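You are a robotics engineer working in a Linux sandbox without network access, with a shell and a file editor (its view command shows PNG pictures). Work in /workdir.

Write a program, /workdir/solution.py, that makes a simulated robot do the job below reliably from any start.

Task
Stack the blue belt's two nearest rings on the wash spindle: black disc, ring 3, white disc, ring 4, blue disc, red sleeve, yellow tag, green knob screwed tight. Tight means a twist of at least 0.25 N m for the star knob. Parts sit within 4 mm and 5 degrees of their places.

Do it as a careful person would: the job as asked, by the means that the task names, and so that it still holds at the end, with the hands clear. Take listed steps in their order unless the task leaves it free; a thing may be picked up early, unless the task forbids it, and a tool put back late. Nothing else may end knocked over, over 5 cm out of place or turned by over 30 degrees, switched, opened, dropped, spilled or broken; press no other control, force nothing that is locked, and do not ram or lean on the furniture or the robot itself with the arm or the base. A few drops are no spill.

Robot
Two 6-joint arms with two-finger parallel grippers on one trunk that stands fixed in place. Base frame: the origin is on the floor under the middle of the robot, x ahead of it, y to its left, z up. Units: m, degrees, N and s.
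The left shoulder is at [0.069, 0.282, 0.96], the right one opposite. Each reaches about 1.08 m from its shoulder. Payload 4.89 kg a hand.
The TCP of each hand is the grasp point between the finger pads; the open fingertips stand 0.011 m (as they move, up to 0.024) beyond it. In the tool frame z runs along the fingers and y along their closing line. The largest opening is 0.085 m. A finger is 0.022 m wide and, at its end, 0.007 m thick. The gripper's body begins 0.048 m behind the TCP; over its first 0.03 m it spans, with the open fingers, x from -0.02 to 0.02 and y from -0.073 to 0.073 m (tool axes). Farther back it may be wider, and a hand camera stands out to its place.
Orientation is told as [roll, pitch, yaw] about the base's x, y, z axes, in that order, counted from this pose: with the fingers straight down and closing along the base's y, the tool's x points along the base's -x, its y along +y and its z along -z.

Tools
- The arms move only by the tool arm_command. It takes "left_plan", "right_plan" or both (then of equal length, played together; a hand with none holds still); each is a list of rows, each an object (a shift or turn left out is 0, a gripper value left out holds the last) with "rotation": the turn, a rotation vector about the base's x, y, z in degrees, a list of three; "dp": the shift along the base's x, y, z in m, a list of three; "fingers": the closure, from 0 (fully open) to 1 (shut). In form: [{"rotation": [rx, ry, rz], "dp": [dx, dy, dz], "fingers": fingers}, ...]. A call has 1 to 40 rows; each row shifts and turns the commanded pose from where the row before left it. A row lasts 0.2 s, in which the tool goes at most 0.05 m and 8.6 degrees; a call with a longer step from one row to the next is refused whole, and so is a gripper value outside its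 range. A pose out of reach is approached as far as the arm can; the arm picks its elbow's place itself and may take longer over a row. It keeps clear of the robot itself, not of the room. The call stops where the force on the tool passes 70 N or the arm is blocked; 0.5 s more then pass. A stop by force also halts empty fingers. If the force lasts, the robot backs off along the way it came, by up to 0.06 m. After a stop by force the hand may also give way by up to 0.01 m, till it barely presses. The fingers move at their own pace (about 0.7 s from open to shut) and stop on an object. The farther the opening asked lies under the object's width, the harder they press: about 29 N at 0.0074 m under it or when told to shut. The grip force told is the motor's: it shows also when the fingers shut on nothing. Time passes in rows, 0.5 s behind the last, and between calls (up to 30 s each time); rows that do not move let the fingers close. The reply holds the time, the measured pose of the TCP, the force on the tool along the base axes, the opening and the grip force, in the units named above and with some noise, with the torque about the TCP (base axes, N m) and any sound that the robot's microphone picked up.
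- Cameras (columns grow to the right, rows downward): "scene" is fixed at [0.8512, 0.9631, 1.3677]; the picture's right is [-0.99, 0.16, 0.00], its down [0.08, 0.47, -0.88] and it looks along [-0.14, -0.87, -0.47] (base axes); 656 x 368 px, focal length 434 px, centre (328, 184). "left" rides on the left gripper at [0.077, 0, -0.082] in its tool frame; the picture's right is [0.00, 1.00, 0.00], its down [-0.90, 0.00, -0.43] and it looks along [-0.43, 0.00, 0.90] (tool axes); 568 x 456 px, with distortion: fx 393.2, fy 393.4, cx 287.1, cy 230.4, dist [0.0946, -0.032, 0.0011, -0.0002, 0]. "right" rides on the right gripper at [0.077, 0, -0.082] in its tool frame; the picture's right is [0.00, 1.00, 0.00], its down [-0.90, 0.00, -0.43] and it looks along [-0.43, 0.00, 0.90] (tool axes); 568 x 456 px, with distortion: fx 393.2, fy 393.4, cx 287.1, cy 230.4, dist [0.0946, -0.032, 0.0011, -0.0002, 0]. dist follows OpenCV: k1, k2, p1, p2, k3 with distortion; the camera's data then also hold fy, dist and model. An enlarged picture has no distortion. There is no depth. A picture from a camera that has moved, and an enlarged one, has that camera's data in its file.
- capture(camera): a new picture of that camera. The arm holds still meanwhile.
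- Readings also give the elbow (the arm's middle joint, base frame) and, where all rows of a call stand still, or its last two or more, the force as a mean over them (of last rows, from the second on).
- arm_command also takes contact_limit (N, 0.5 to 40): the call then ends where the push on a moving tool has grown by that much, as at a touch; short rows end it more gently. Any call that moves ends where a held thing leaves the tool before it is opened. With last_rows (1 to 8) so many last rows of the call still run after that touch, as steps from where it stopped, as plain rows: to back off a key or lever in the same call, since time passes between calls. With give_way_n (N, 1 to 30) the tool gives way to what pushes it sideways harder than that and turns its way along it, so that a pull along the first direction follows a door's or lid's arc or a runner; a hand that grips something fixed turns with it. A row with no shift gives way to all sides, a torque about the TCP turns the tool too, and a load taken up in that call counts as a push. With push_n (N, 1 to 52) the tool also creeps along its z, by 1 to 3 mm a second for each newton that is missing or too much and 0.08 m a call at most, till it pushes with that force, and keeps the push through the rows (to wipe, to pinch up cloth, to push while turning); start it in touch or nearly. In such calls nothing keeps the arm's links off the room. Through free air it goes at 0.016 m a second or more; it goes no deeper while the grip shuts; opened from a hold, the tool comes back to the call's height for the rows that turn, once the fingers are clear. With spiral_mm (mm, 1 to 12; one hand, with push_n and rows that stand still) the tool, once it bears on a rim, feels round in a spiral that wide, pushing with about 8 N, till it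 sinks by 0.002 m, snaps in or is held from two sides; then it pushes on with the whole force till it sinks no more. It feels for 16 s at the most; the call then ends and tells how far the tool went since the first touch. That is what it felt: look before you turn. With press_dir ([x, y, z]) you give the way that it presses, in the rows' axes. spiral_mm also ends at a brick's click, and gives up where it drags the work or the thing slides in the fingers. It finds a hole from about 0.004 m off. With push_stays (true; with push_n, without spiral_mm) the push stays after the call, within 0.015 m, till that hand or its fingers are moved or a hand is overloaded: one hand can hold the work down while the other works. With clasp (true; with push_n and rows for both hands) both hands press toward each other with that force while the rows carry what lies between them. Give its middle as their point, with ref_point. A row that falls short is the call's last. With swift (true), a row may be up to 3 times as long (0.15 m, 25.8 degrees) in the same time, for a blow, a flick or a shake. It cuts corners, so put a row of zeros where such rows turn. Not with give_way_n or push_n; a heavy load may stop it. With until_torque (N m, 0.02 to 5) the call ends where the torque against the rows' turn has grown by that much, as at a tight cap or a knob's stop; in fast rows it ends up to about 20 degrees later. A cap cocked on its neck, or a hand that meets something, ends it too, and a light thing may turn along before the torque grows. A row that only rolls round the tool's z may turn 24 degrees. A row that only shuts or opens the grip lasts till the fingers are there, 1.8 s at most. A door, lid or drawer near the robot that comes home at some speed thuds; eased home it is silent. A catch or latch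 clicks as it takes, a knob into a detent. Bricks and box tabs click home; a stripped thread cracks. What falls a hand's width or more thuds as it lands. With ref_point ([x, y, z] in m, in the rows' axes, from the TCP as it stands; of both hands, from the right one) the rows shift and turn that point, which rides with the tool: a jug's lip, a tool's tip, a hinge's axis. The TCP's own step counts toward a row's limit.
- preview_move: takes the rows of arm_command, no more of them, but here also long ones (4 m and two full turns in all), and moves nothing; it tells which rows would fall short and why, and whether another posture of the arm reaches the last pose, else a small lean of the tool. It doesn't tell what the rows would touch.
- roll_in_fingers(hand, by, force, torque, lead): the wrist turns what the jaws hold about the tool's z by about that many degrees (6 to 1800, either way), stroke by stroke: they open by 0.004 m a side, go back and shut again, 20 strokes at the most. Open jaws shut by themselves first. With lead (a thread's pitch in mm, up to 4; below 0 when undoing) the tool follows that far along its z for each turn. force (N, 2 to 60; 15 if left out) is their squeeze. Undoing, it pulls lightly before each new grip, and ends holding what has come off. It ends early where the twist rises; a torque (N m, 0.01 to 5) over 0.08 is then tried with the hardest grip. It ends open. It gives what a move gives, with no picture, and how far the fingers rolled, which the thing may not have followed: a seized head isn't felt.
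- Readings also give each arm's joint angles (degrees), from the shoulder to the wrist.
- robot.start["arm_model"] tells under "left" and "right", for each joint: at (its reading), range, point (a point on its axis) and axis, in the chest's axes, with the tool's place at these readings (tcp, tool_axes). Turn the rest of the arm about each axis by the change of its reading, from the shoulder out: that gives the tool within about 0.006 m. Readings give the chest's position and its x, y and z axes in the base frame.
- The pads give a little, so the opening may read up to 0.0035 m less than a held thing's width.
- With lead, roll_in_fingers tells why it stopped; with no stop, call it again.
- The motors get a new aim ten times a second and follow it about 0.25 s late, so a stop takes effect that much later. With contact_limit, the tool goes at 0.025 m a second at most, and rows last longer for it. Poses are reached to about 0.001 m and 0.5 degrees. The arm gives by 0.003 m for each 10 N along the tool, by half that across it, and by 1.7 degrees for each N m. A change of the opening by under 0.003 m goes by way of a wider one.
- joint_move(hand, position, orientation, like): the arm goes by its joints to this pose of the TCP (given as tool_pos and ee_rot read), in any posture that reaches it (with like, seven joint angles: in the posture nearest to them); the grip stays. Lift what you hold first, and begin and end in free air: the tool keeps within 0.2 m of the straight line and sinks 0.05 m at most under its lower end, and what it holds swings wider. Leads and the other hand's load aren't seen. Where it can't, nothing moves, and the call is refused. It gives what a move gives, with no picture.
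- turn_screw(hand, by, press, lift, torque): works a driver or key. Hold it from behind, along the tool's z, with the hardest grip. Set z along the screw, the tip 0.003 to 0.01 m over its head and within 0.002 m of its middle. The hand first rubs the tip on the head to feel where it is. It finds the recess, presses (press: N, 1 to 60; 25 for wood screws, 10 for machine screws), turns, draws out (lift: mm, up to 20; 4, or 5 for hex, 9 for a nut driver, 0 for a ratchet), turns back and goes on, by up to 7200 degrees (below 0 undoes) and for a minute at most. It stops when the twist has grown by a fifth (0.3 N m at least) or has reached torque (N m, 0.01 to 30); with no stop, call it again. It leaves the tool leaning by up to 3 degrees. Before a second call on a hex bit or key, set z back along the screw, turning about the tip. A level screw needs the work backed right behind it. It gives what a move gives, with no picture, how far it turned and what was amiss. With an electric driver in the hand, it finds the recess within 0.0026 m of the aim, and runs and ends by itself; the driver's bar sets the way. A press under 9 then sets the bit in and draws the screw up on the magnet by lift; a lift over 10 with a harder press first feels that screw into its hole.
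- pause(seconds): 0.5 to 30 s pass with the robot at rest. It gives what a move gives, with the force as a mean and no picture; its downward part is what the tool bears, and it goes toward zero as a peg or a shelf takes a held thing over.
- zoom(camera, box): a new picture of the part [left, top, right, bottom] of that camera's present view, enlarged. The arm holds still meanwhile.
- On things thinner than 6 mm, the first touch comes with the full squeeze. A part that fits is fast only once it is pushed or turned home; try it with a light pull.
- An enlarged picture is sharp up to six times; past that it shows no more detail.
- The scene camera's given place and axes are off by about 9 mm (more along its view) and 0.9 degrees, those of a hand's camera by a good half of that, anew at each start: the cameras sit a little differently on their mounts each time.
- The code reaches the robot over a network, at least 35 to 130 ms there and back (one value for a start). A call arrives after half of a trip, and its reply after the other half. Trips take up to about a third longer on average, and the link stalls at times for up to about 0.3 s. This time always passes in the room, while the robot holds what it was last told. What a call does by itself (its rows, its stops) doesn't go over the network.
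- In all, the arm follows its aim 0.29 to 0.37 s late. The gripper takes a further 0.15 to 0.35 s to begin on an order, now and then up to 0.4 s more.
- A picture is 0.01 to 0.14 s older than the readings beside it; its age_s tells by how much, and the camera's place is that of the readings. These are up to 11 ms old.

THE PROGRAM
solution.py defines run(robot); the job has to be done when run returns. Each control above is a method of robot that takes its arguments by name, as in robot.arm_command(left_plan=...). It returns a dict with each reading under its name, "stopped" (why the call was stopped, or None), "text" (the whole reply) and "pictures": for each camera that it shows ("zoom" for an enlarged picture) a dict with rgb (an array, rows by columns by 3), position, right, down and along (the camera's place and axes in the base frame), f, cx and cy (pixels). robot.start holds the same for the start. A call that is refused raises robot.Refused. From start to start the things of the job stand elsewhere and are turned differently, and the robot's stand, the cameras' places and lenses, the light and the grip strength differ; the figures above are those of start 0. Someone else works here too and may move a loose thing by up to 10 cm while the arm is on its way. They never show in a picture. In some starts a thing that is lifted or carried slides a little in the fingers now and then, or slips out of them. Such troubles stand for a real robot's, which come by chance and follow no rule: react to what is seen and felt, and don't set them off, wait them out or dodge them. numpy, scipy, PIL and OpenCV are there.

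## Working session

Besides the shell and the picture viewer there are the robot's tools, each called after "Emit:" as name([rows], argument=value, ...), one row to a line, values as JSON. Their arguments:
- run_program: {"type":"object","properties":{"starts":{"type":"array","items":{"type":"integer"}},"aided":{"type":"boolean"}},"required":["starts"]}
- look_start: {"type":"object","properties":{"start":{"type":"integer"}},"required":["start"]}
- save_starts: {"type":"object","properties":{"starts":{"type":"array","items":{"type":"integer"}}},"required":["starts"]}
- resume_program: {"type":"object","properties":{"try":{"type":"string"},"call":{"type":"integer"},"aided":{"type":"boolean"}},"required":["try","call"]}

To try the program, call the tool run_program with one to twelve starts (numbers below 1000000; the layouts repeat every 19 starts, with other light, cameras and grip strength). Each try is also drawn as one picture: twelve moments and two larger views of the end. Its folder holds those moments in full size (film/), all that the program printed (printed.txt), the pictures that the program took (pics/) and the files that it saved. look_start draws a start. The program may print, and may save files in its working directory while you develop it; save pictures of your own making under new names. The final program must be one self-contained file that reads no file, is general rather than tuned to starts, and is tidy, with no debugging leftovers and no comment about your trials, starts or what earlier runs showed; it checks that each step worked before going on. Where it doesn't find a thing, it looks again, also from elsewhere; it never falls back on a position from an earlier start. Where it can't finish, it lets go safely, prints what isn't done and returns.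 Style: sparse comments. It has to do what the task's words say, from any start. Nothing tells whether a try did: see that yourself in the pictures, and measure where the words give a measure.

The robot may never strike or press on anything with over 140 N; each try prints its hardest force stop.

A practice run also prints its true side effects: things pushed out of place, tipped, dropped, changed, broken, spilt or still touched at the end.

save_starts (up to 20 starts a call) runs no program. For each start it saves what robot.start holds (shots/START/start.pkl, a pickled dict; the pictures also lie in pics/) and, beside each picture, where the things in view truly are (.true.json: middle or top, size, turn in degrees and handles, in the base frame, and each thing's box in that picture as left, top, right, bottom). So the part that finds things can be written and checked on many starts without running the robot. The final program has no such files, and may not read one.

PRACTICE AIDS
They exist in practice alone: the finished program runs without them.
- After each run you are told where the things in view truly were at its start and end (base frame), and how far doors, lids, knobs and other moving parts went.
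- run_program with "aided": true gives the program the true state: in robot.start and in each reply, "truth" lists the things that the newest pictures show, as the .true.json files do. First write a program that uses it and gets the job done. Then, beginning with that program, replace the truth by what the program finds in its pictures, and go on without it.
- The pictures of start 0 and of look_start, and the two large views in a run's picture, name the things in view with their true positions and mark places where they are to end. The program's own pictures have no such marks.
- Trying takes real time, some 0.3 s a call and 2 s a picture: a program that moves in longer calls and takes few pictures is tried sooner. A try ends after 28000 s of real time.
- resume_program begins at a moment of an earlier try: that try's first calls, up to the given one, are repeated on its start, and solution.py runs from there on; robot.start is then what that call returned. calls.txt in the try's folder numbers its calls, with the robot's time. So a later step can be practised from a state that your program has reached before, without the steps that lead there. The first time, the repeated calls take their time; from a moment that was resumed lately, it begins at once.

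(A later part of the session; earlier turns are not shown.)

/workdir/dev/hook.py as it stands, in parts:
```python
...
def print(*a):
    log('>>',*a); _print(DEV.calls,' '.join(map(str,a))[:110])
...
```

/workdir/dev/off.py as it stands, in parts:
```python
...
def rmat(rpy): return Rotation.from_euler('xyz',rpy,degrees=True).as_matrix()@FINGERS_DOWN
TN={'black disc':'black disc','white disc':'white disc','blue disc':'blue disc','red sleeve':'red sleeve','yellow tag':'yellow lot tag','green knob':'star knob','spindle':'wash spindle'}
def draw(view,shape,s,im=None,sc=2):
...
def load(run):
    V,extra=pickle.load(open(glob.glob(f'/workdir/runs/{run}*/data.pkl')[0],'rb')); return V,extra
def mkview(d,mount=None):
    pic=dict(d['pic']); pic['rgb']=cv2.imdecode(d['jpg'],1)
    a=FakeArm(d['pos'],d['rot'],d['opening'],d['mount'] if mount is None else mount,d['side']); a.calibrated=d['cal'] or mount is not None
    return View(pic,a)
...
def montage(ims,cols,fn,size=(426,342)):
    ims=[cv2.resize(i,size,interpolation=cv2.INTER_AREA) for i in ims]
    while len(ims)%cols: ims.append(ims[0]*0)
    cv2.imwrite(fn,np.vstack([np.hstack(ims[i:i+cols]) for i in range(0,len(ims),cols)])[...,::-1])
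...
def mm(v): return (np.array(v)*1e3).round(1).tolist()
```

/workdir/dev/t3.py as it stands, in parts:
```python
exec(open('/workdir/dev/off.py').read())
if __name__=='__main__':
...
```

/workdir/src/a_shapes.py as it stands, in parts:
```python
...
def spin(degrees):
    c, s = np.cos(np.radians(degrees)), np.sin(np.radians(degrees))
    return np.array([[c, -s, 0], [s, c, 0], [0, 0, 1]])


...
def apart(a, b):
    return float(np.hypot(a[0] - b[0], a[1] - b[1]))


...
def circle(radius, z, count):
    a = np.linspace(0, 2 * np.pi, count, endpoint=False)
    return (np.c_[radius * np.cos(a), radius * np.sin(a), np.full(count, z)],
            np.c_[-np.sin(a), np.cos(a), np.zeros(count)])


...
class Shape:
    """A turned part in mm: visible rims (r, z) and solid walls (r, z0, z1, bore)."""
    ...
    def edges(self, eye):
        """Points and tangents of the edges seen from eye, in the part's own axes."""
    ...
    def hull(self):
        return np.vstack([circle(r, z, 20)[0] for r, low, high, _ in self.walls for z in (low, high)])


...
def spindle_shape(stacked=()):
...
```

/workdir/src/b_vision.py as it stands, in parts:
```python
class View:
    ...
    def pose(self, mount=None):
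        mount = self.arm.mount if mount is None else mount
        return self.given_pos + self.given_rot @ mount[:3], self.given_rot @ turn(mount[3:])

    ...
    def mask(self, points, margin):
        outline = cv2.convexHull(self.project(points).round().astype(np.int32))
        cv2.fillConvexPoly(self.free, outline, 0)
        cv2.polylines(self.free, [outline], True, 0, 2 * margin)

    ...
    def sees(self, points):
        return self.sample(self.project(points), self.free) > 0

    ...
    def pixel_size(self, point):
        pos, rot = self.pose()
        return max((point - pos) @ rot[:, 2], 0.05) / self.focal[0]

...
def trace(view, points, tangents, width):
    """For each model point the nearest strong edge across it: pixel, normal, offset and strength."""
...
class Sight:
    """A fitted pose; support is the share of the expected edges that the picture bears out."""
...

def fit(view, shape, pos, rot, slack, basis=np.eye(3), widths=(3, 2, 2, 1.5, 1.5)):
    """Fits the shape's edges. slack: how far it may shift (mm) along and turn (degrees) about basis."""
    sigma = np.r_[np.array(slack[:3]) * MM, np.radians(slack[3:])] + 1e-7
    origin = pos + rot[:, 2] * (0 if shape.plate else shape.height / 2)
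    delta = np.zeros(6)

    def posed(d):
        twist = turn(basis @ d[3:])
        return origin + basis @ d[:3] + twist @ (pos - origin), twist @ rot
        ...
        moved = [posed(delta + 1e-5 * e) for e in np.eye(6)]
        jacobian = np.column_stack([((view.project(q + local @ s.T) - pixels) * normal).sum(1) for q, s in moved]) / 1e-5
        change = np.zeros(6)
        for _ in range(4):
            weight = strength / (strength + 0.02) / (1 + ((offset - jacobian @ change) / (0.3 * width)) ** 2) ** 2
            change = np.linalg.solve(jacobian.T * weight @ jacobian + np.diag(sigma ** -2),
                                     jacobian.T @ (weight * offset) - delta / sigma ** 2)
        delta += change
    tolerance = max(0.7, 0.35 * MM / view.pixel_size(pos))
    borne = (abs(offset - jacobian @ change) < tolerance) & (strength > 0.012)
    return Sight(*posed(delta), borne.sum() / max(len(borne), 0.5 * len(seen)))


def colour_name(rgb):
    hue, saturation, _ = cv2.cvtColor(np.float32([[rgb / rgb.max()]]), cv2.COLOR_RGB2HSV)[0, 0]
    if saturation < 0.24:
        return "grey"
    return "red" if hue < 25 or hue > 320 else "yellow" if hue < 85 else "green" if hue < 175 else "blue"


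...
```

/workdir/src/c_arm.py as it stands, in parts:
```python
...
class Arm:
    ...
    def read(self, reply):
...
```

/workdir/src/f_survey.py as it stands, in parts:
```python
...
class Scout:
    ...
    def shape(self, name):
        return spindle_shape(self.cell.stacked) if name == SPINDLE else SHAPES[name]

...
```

Emit:
resume_program(try="012_start13", call=180, aided=true)

```text
start 13: the program ran to its end; ended at 508 s after 42 calls; force stops 0; side effects: ws sleeve is still touched; picture: runs/014_start13/film.png
truly, at the start (base frame, m): wash spindle middle [0.534, -0.158, 0.874], turned 56.0 degrees; black disc middle [0.436, 0.043, 0.809], turned 42.0 degrees; white disc middle [0.55, 0.037, 0.815], turned -36.0 degrees; blue disc middle [0.605, 0.195, 0.816], turned -99.0 degrees; red sleeve middle [0.528, 0.215, 0.81], turned 176.0 degrees; yellow lot tag middle [0.453, 0.226, 0.805], turned -66.0 degrees; steel ring middle [0.759, -0.299, 0.893], turned 10.0 degrees; steel ring middle [0.882, -0.31, 0.893], turned 112.0 degrees; star knob middle [0.462, 0.334, 0.811], turned 40.0 degrees; steel ring middle [0.709, 0.243, 0.818], turned -90.0 degrees; bench scale tare button middle [0.674, 0.365, 0.819], slid to -0.0 (shut 0.0, open 0.002); parts tray middle [0.755, 0.15, 0.809], turned -90.0 degrees; steel ring middle [0.802, 0.15, 0.818], turned -22.0 degrees; steel ring middle [0.802, 0.243, 0.818], turned -39.0 degrees
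truly, at the end (base frame, m): wash spindle middle [0.534, -0.158, 0.874], turned 56.0 degrees; white disc middle [0.534, -0.157, 0.855], turned -51.0 degrees; blue disc middle [0.535, -0.158, 0.888], turned -143.0 degrees; red sleeve middle [0.533, -0.158, 0.97], turned 140.0 degrees; yellow lot tag middle [0.453, 0.226, 0.805], turned -66.0 degrees; steel ring middle [0.535, -0.158, 0.839], turned 30.0 degrees; steel ring middle [0.533, -0.158, 0.871], turned 123.0 degrees; star knob middle [0.462, 0.334, 0.811], turned 40.0 degrees; parts tray middle [0.755, 0.15, 0.809], turned -90.0 degrees; steel ring middle [0.802, 0.15, 0.818], turned -22.0 degrees
truly, parts that move: bench scale tare button slides from 0 (shut) to 2 (open) mm: -0 at the start, -0 to -0 on the way, -0 at the end
0.0242]', 'stopped in row 3 (right hand): it sank and bears again, or is held from two sides; the commanded pose is now the measured one']
spiral (-2, 0) t427 [ -1.7   0.2 -27.8] [ 0.  -0.1  0. ] [0.2, 0.4, 0.7] stopped in row 16 (right hand) 
  down t435 [  1.4  -0.3 -52.2] [ 0.7 -0.1 -0.8] [0.5, -0.2, 0.1] stopped in row 3 (right hand): [('wash ', [0.534, -0.158, 0.874], 0), ('red s', [0.534, -0.158, 0.914], 0)]
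["right joints allow a turn about the tool's z of: [130.0, -220.0]", 'the right tool went since the first touch: [0.0029, -0.0004, -0.024]', 'stopped in row 3 (right hand): it sank and bears again, or is held from two sides; the commanded pose is now the measured one']
spiral (0, -2) t444 [  0.6  -1.4 -29.7] [ 0.  -0.2 -0.2] [0.3, 0.8, 0.3] stopped in row 17 (right hand) 
  down t451 [  1.8  -0.5 -52.1] [ 0.1  0.3 -1.6] [-0.5, -0.5, 1.1] stopped in row 3 (right hand): [('wash ', [0.534, -0.158, 0.874], 0), ('red s', [0.534, -0.158, 0.914], 1)]
["right joints allow a turn about the tool's z of: [130.0, -220.0]", 'the right tool went since the first touch: [0.0011, 0.001, -0.0221]', 'stopped in row 3 (right hand): it sank and bears again, or is held from two sides; the commanded pose is now the measured one']
push (2, 0) t459 [  2.2   0.  -30.8] [ 0.2 -0.2  0.1] [-0.4, -0.4, -0.1] stopped in row 17 (right hand) 
  down t465 [  2.3  -0.3 -52.1] [0.5 0.4 0.2] [-0.5, -0.4, 6.0]  [('wash ', [0.534, -0.158, 0.874], 0), ('red s', [0.535, -0.158, 0.914], 0)]
["right joints allow a turn about the tool's z of: [130.0, -210.0]"]
push (0, 2.5) t473 [ -0.1   1.5 -28.6] [-0.   0.1 -0. ] [0.5, -0.2, -0.7] stopped in row 16 (right hand) 
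  down t479 [  0.9   0.6 -30.1] [0. 0. 0.] [0.9, -0.7, 4.4]  [('wash ', [0.534, -0.158, 0.874], 0), ('red s', [0.533, -0.157, 0.936], 1)]
["right joints allow a turn about the tool's z of: [130.0, -220.0]"]
push (-2, 0) t486 [ -0.7  -0.2 -28.6] [-0.   0.1  0.1] [0.7, -0.2, 0.1] stopped in row 17 (right hand) 
  down t492 [  1.1  -0.5 -30.5] [ 0.1 -0.  -0.1] [0.4, 1.0, 5.5]  [('wash ', [0.534, -0.158, 0.874], 0), ('red s', [0.534, -0.158, 0.936], 1)]
["right joints allow a turn about the tool's z of: [130.0, -220.0]"]
push (0, -2) t499 [  0.7  -1.2 -30.1] [ 0.2 -0.  -0. ] [1.6, 0.2, -0.1] stopped in row 17 (right hand) 
  down t504 [  1.2  -1.  -48.2] [ 0.4 -0.1 -0.1] [-0.5, 0.1, -0.4]  [('wash ', [0.534, -0.158, 0.874], 0), ('red s', [0.534, -0.158, 0.918], 0)]
["right joints allow a turn about the tool's z of: [130.0, -210.0]"]
```

```bash
cd /workdir; grep -c "0.914" runs/014_start13/printed.txt; head -9 runs/014_start13/printed.txt | cut -c1-200; cat >> dev/off.py <<'E'
def draw2(view,shape,s,im=None,sc=2):
    if im is None: im=cv2.resize(view.rgb,None,fx=sc,fy=sc,interpolation=cv2.INTER_CUBIC)
    P,T=shape.edges((view.pose()[0]-s.pos)@s.rot); P=s.pos+P@s.rot.T; T=T@s.rot.T; ok=view.sees(P); P,T=P[ok],T[ok]
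    if not len(P): return im
    px,n,o,st=trace(view,P,T,1.5); tol=max(.7,.35*MM/view.pixel_size(s.pos))
    for (u,v),a,b in zip(px,o,st): cv2.circle(im,(int((u+.5)*sc),int((v+.5)*sc)),1,(255,0,0) if b<=.012 else (0,255,0) if abs(a)<tol else (255,0,255),-1)
    return im
def bycall(V,c): return [d for d in V if d['call']==c][0]
def truepos(d,n,near=None):
    xs=[np.array(x['centre']) for x in d['truth'] if x['name']==TN.get(n,'steel ring')]
    c=min(xs,key=lambda c:np.linalg.norm(c-(d['pos'] if near is None else near))); return c-UP*(.074 if n=='spindle' else SHAPES[n].height/2)
E
cat > /tmp/q.py <<'E'
exec(open('/workdir/dev/off.py').read())
V,ex=load('012_start10'); names=list(SHAPES); P,R=ex['spindle']; ims=[]
for c,n in ((192,'blue disc'),(298,'green knob')):
    d=bycall(V,c); v=mkview(d); v.mask(truepos(d,n)+SHAPES[n].hull(),3); sh=spindle_shape(tuple(names[:names.index(n)]))
    s=fit(v,sh,P,R,(5,5,.3,0,0,3)); print(s.support); ims.append(draw2(v,sh,s))
d=bycall(V,170); v=mkview(d); s=fit(v,RING,P+UP*SEATS['ring 4'],np.eye(3),(1,1,5,0,0,0),widths=(6,4,3,2,1.5)); ims.append(draw2(v,RING,s))
V,ex=load('012_start18'); d=bycall(V,152); v=mkview(d); s=Sight(truepos(d,'ring 4'),np.eye(3)); ims.append(draw2(v,RING,s))
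montage(ims,2,'/tmp/m.png',(960,770))
E
python3 /tmp/q.py
```

```text
5
start t388 [0. 0. 0.] [0. 0. 0.] [-0.5, 0.5, -0.1]  [('wash ', [0.534, -0.158, 0.874], 0), ('red s', [0.533, -0.157, 0.966], 1)]
spiral (2, 0) t393 [  4.2   0.5 -28.8] [0. 0. 0.] [0.0, -0.2, 0.2] stopped in row 17 (right hand) 
  down t401 [  1.9  -1.1 -52.2] [ 0.7  0.3 -0. ] [0.2, 0.2, 0.7] stopped in row 3 (right hand): [('wash ', [0.534, -0.158, 0.874], 0), ('red s', [0.534, -0.158, 0.914], 0)]
["right joints allow a turn about the tool's z of: [130.0, -210.0]", 'the right tool went since the first touch: [-0.0022, -0.0014, -0.0233]', 'stopped in row 3 (right hand): it sank and bears again, 
spiral (0, 2.5) t410 [  0.1   2.2 -27.7] [0.1 0.2 0.1] [0.2, -1.0, -0.2] stopped in row 16 (right hand) 
  down t419 [  2.   -0.7 -52.2] [ 0.5  0.5 -0.1] [-0.4, 1.1, 0.6] stopped in row 3 (right hand): [('wash ', [0.534, -0.158, 0.874], 0), ('red s', [0.534, -0.158, 0.914], 1)]
["right joints allow a turn about the tool's z of: [130.0, -210.0]", 'the right tool went since the first touch: [0.0018, -0.0031, -0.0242]', 'stopped in row 3 (right hand): it sank and bears again, o
spiral (-2, 0) t427 [ -1.7   0.2 -27.8] [ 0.  -0.1  0. ] [0.2, 0.4, 0.7] stopped in row 16 (right hand) 
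  down t435 [  1.4  -0.3 -52.2] [ 0.7 -0.1 -0.8] [0.5, -0.2, 0.1] stopped in row 3 (right hand): [('wash ', [0.534, -0.158, 0.874], 0), ('red s', [0.534, -0.158, 0.914], 0)]
0.42350332594235035
0.47639484978540775
```

View /tmp/m.png

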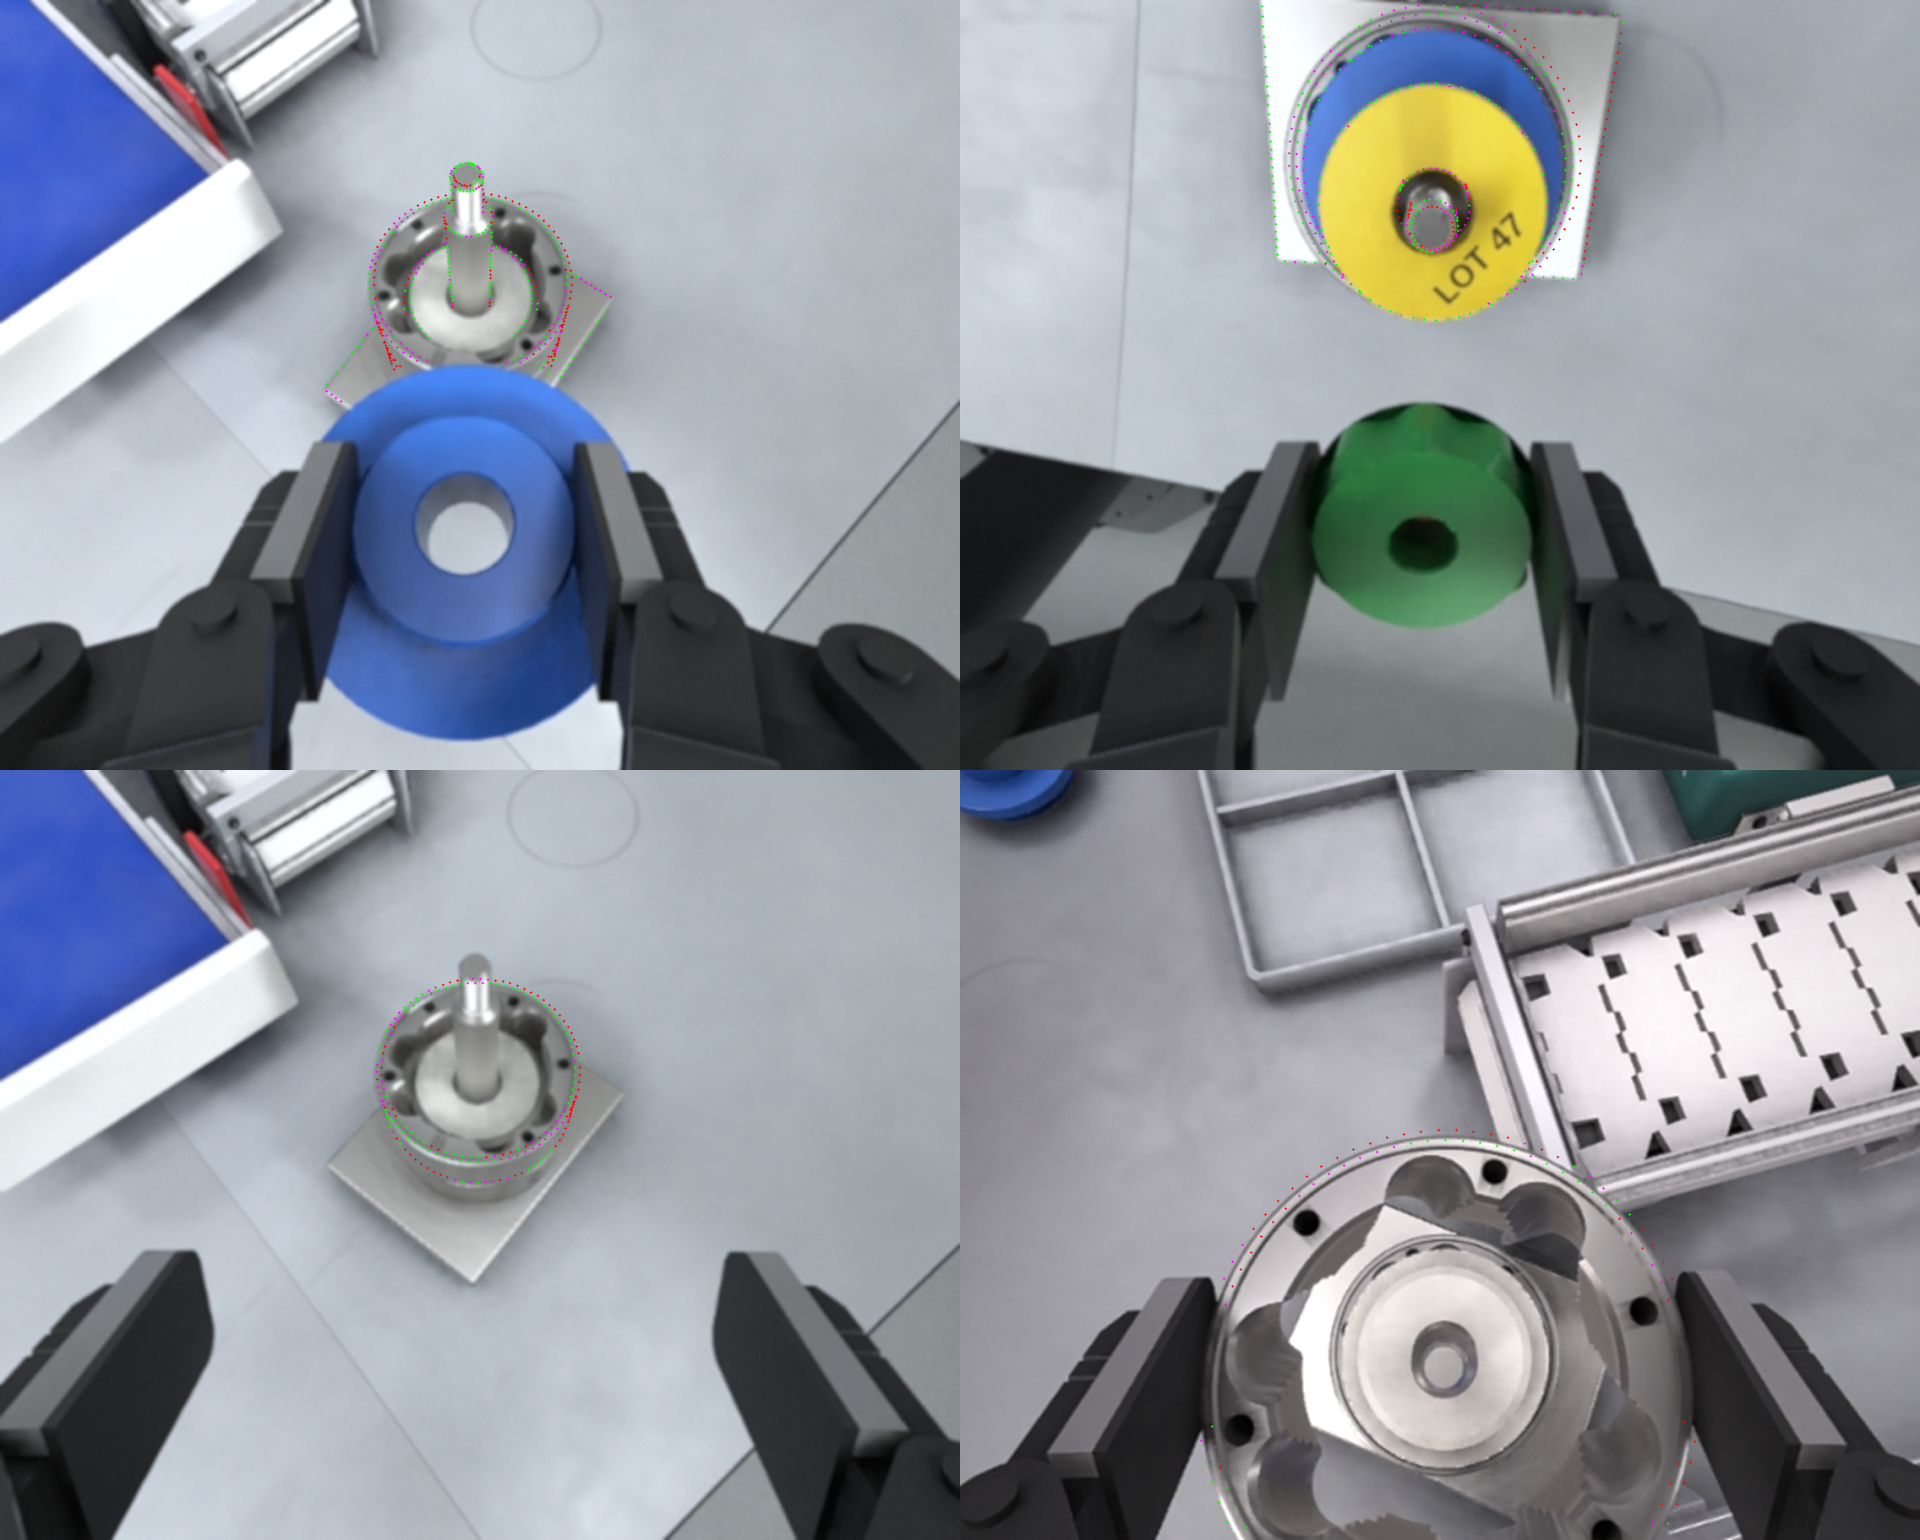

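```bash
cd /workdir; cat > /tmp/q.py <<'E'
exec(open('/workdir/dev/off.py').read())
ims=[]
for run in ('012_start10','012_start18','012_start13'):
    V,ex=load(run); ds=[d for d in V if d['tag']=='digit'][:2]
    for d in ds:
        v=mkview(d); p=truepos(d,'ring 3',ex['belt']); p[2]=ex['belt'][2]
        s=fit(v,RING,p,np.eye(3),(3,3,.5,0,0,0),widths=(10,6,4,3,2)); print(run,v.rgb.shape,round(v.pixel_size(p)*1e3,2),round(s.support,2),mm(s.pos-p))
    ims.append(draw2(v,RING,s,sc=1))
montage(ims,3,'/tmp/m.png',(568,500))
E
python3 /tmp/q.py
```

```text
012_start10 (456, 568, 3) 0.83 0.72 [-0.7, -0.4, 0.2]
012_start10 (453, 568, 3) 0.22 0.96 [0.4, -0.3, -0.6]
012_start18 (456, 568, 3) 0.83 0.8 [-0.2, -0.1, -0.1]
012_start18 (453, 568, 3) 0.22 0.98 [1.1, 0.1, -1.0]
012_start13 (456, 568, 3) 0.87 0.77 [0.7, 0.0, 0.2]
012_start13 (453, 568, 3) 0.23 0.98 [1.7, 0.3, -0.7]
```

View /tmp/m.png

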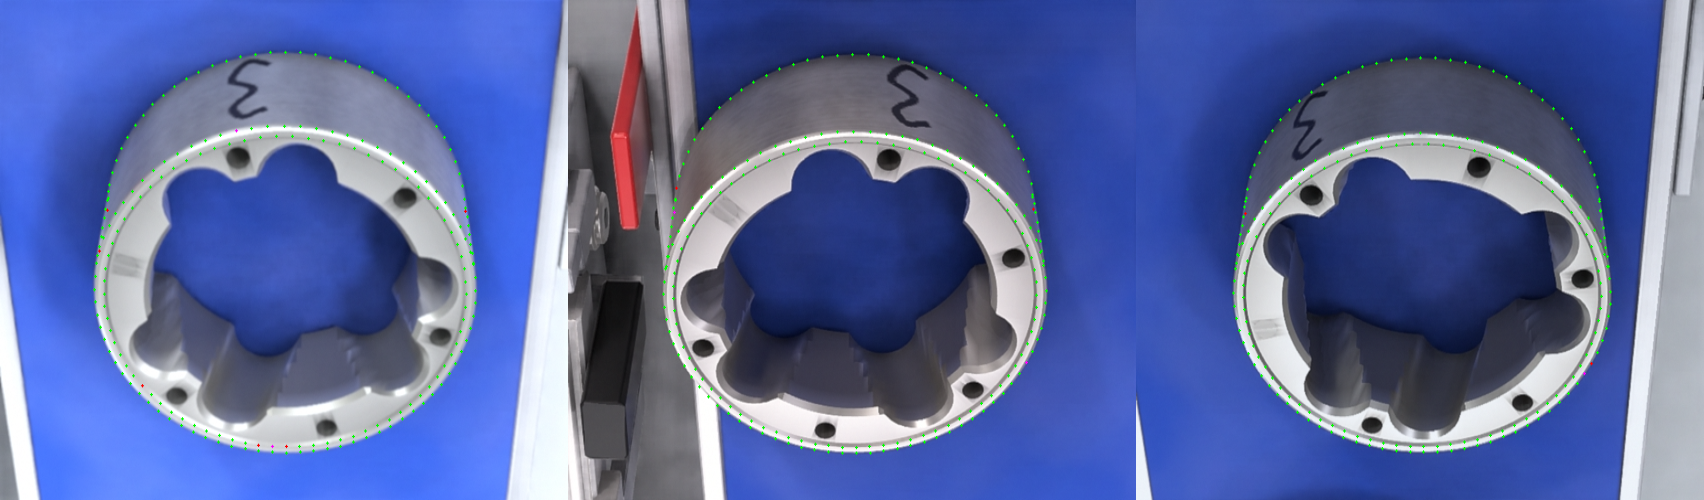

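```bash
cd /workdir; cat > /tmp/q.py <<'E'
src=open('/workdir/dev/off.py').read()
exec(src)
import inspect
names=list(SHAPES)
cases=[]
for run in ('011','012_start10','012_start13','012_start18','012_start3'):
    V,ex=load(run); P,R=ex['spindle']
    for d in V:
        if d['tag'].startswith('stage'):
            n=d['tag'][6:]; v=mkview(d); v.mask(truepos(d,n)+SHAPES[n].hull(),3); p=truepos(d,'spindle'); p[2]=P[2]
            cases.append((run,n,v,p,R))
def shape(stacked,variant):
    rims=[(4,149),(5,147.6),(7.9,127.5),(8,20)] if variant==0 else [(5,147.6),(7.9,127.5),(8,20)]
    walls=[(7.9,20,127.5,0),(4.9,127.5,148,0)]
    for name in stacked:
        seat=SEATS[name]/MM; sh=SHAPES[name]
        if variant==0: rims+=[(r,z+seat) for r,z in sh.rims/MM if r>12]
        elif variant==1: rims+=[(r,z+seat) for r,z in sh.rims/MM if r>12 and z>1 and r!=38 and r!=25.2]
        elif variant==2 and name not in RINGS: rims+=[(r,z+seat) for r,z in sh.rims/MM if r>12 and r!=25.2]
        walls+=[(r,lo+seat,hi+seat,b) for r,lo,hi,b in sh.walls/MM]
    return Shape(rims,walls,plate=True)
vs=open('/workdir/src/b_vision.py').read()
for tol,variant in ((.7,0),(1.1,0),(.7,1),(1.1,1),(.7,2),(1.1,2)):
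    exec(vs[vs.index('def fit('):vs.index('def colour_name')].replace('max(0.7,','max(%g,'%tol))
    T=[];F=[];E=[]
    for run,n,v,p,R in cases:
        sh=shape(tuple(names[:names.index(n)]),variant); W=(5,3,2,2,1.5,1.5)
        s=fit(v,sh,p+[.0007,-.0007,0],R,(5,5,.3,0,0,3),widths=W); T.append(s.support); E.append(apart(s.pos,p))
        F.append(max(fit(v,sh,p+spin(a)@[r,0,0],R,(5,5,.3,0,0,3),widths=W).support for a in range(0,360,60) for r in (.015,.03)))
    print(tol,variant,'true',np.sort(T)[:5].round(2),'false',np.sort(F)[-4:].round(2),'err',mm([np.mean(E),max(E)]),flush=True)
E
python3 /tmp/q.py
```

```text
0.7 0 true [0.37 0.42 0.45 0.45 0.47] false [0.29 0.3  0.3  0.31] err [0.6, 1.3]
1.1 0 true [0.52 0.56 0.56 0.6  0.62] false [0.4  0.41 0.43 0.44] err [0.6, 1.3]
0.7 1 true [0.36 0.37 0.37 0.41 0.48] false [0.32 0.32 0.32 0.36] err [0.6, 1.1]
1.1 1 true [0.5  0.51 0.51 0.58 0.6 ] false [0.44 0.46 0.46 0.49] err [0.6, 1.1]
0.7 2 true [0.38 0.45 0.48 0.49 0.51] false [0.32 0.36 0.36 0.38] err [0.6, 1.2]
1.1 2 true [0.51 0.6  0.6  0.64 0.66] false [0.46 0.46 0.46 0.5 ] err [0.6, 1.2]
```

```bash
cd /workdir; cat > /tmp/q.py <<'E'
exec(open('/workdir/dev/off.py').read())
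V,ex=load('012_start10'); ims=[]
sh=SHAPES['white disc']
for d in V:
    if d['tag']=='take white disc' or d['call']==144:
        v=mkview(d); p=truepos(d,'white disc'); 
        s=fit(v,sh,p,np.eye(3),(5,5,.3,0,0,0),widths=(5,3,2,2,1.5,1.5)); print(d['call'],round(s.support,2),mm(s.pos-p),d['side']); ims.append(draw2(v,sh,s))
montage(ims[:4],2,'/tmp/m.png',(852,684))
E
python3 /tmp/q.py
```

```text
110 0.42 [-0.8, 0.7, 0.0] right
123 0.52 [-0.9, 0.4, -0.1] right
125 0.74 [-0.8, 0.5, -0.4] right
144 0.42 [-0.2, -1.4, -0.0] right
```

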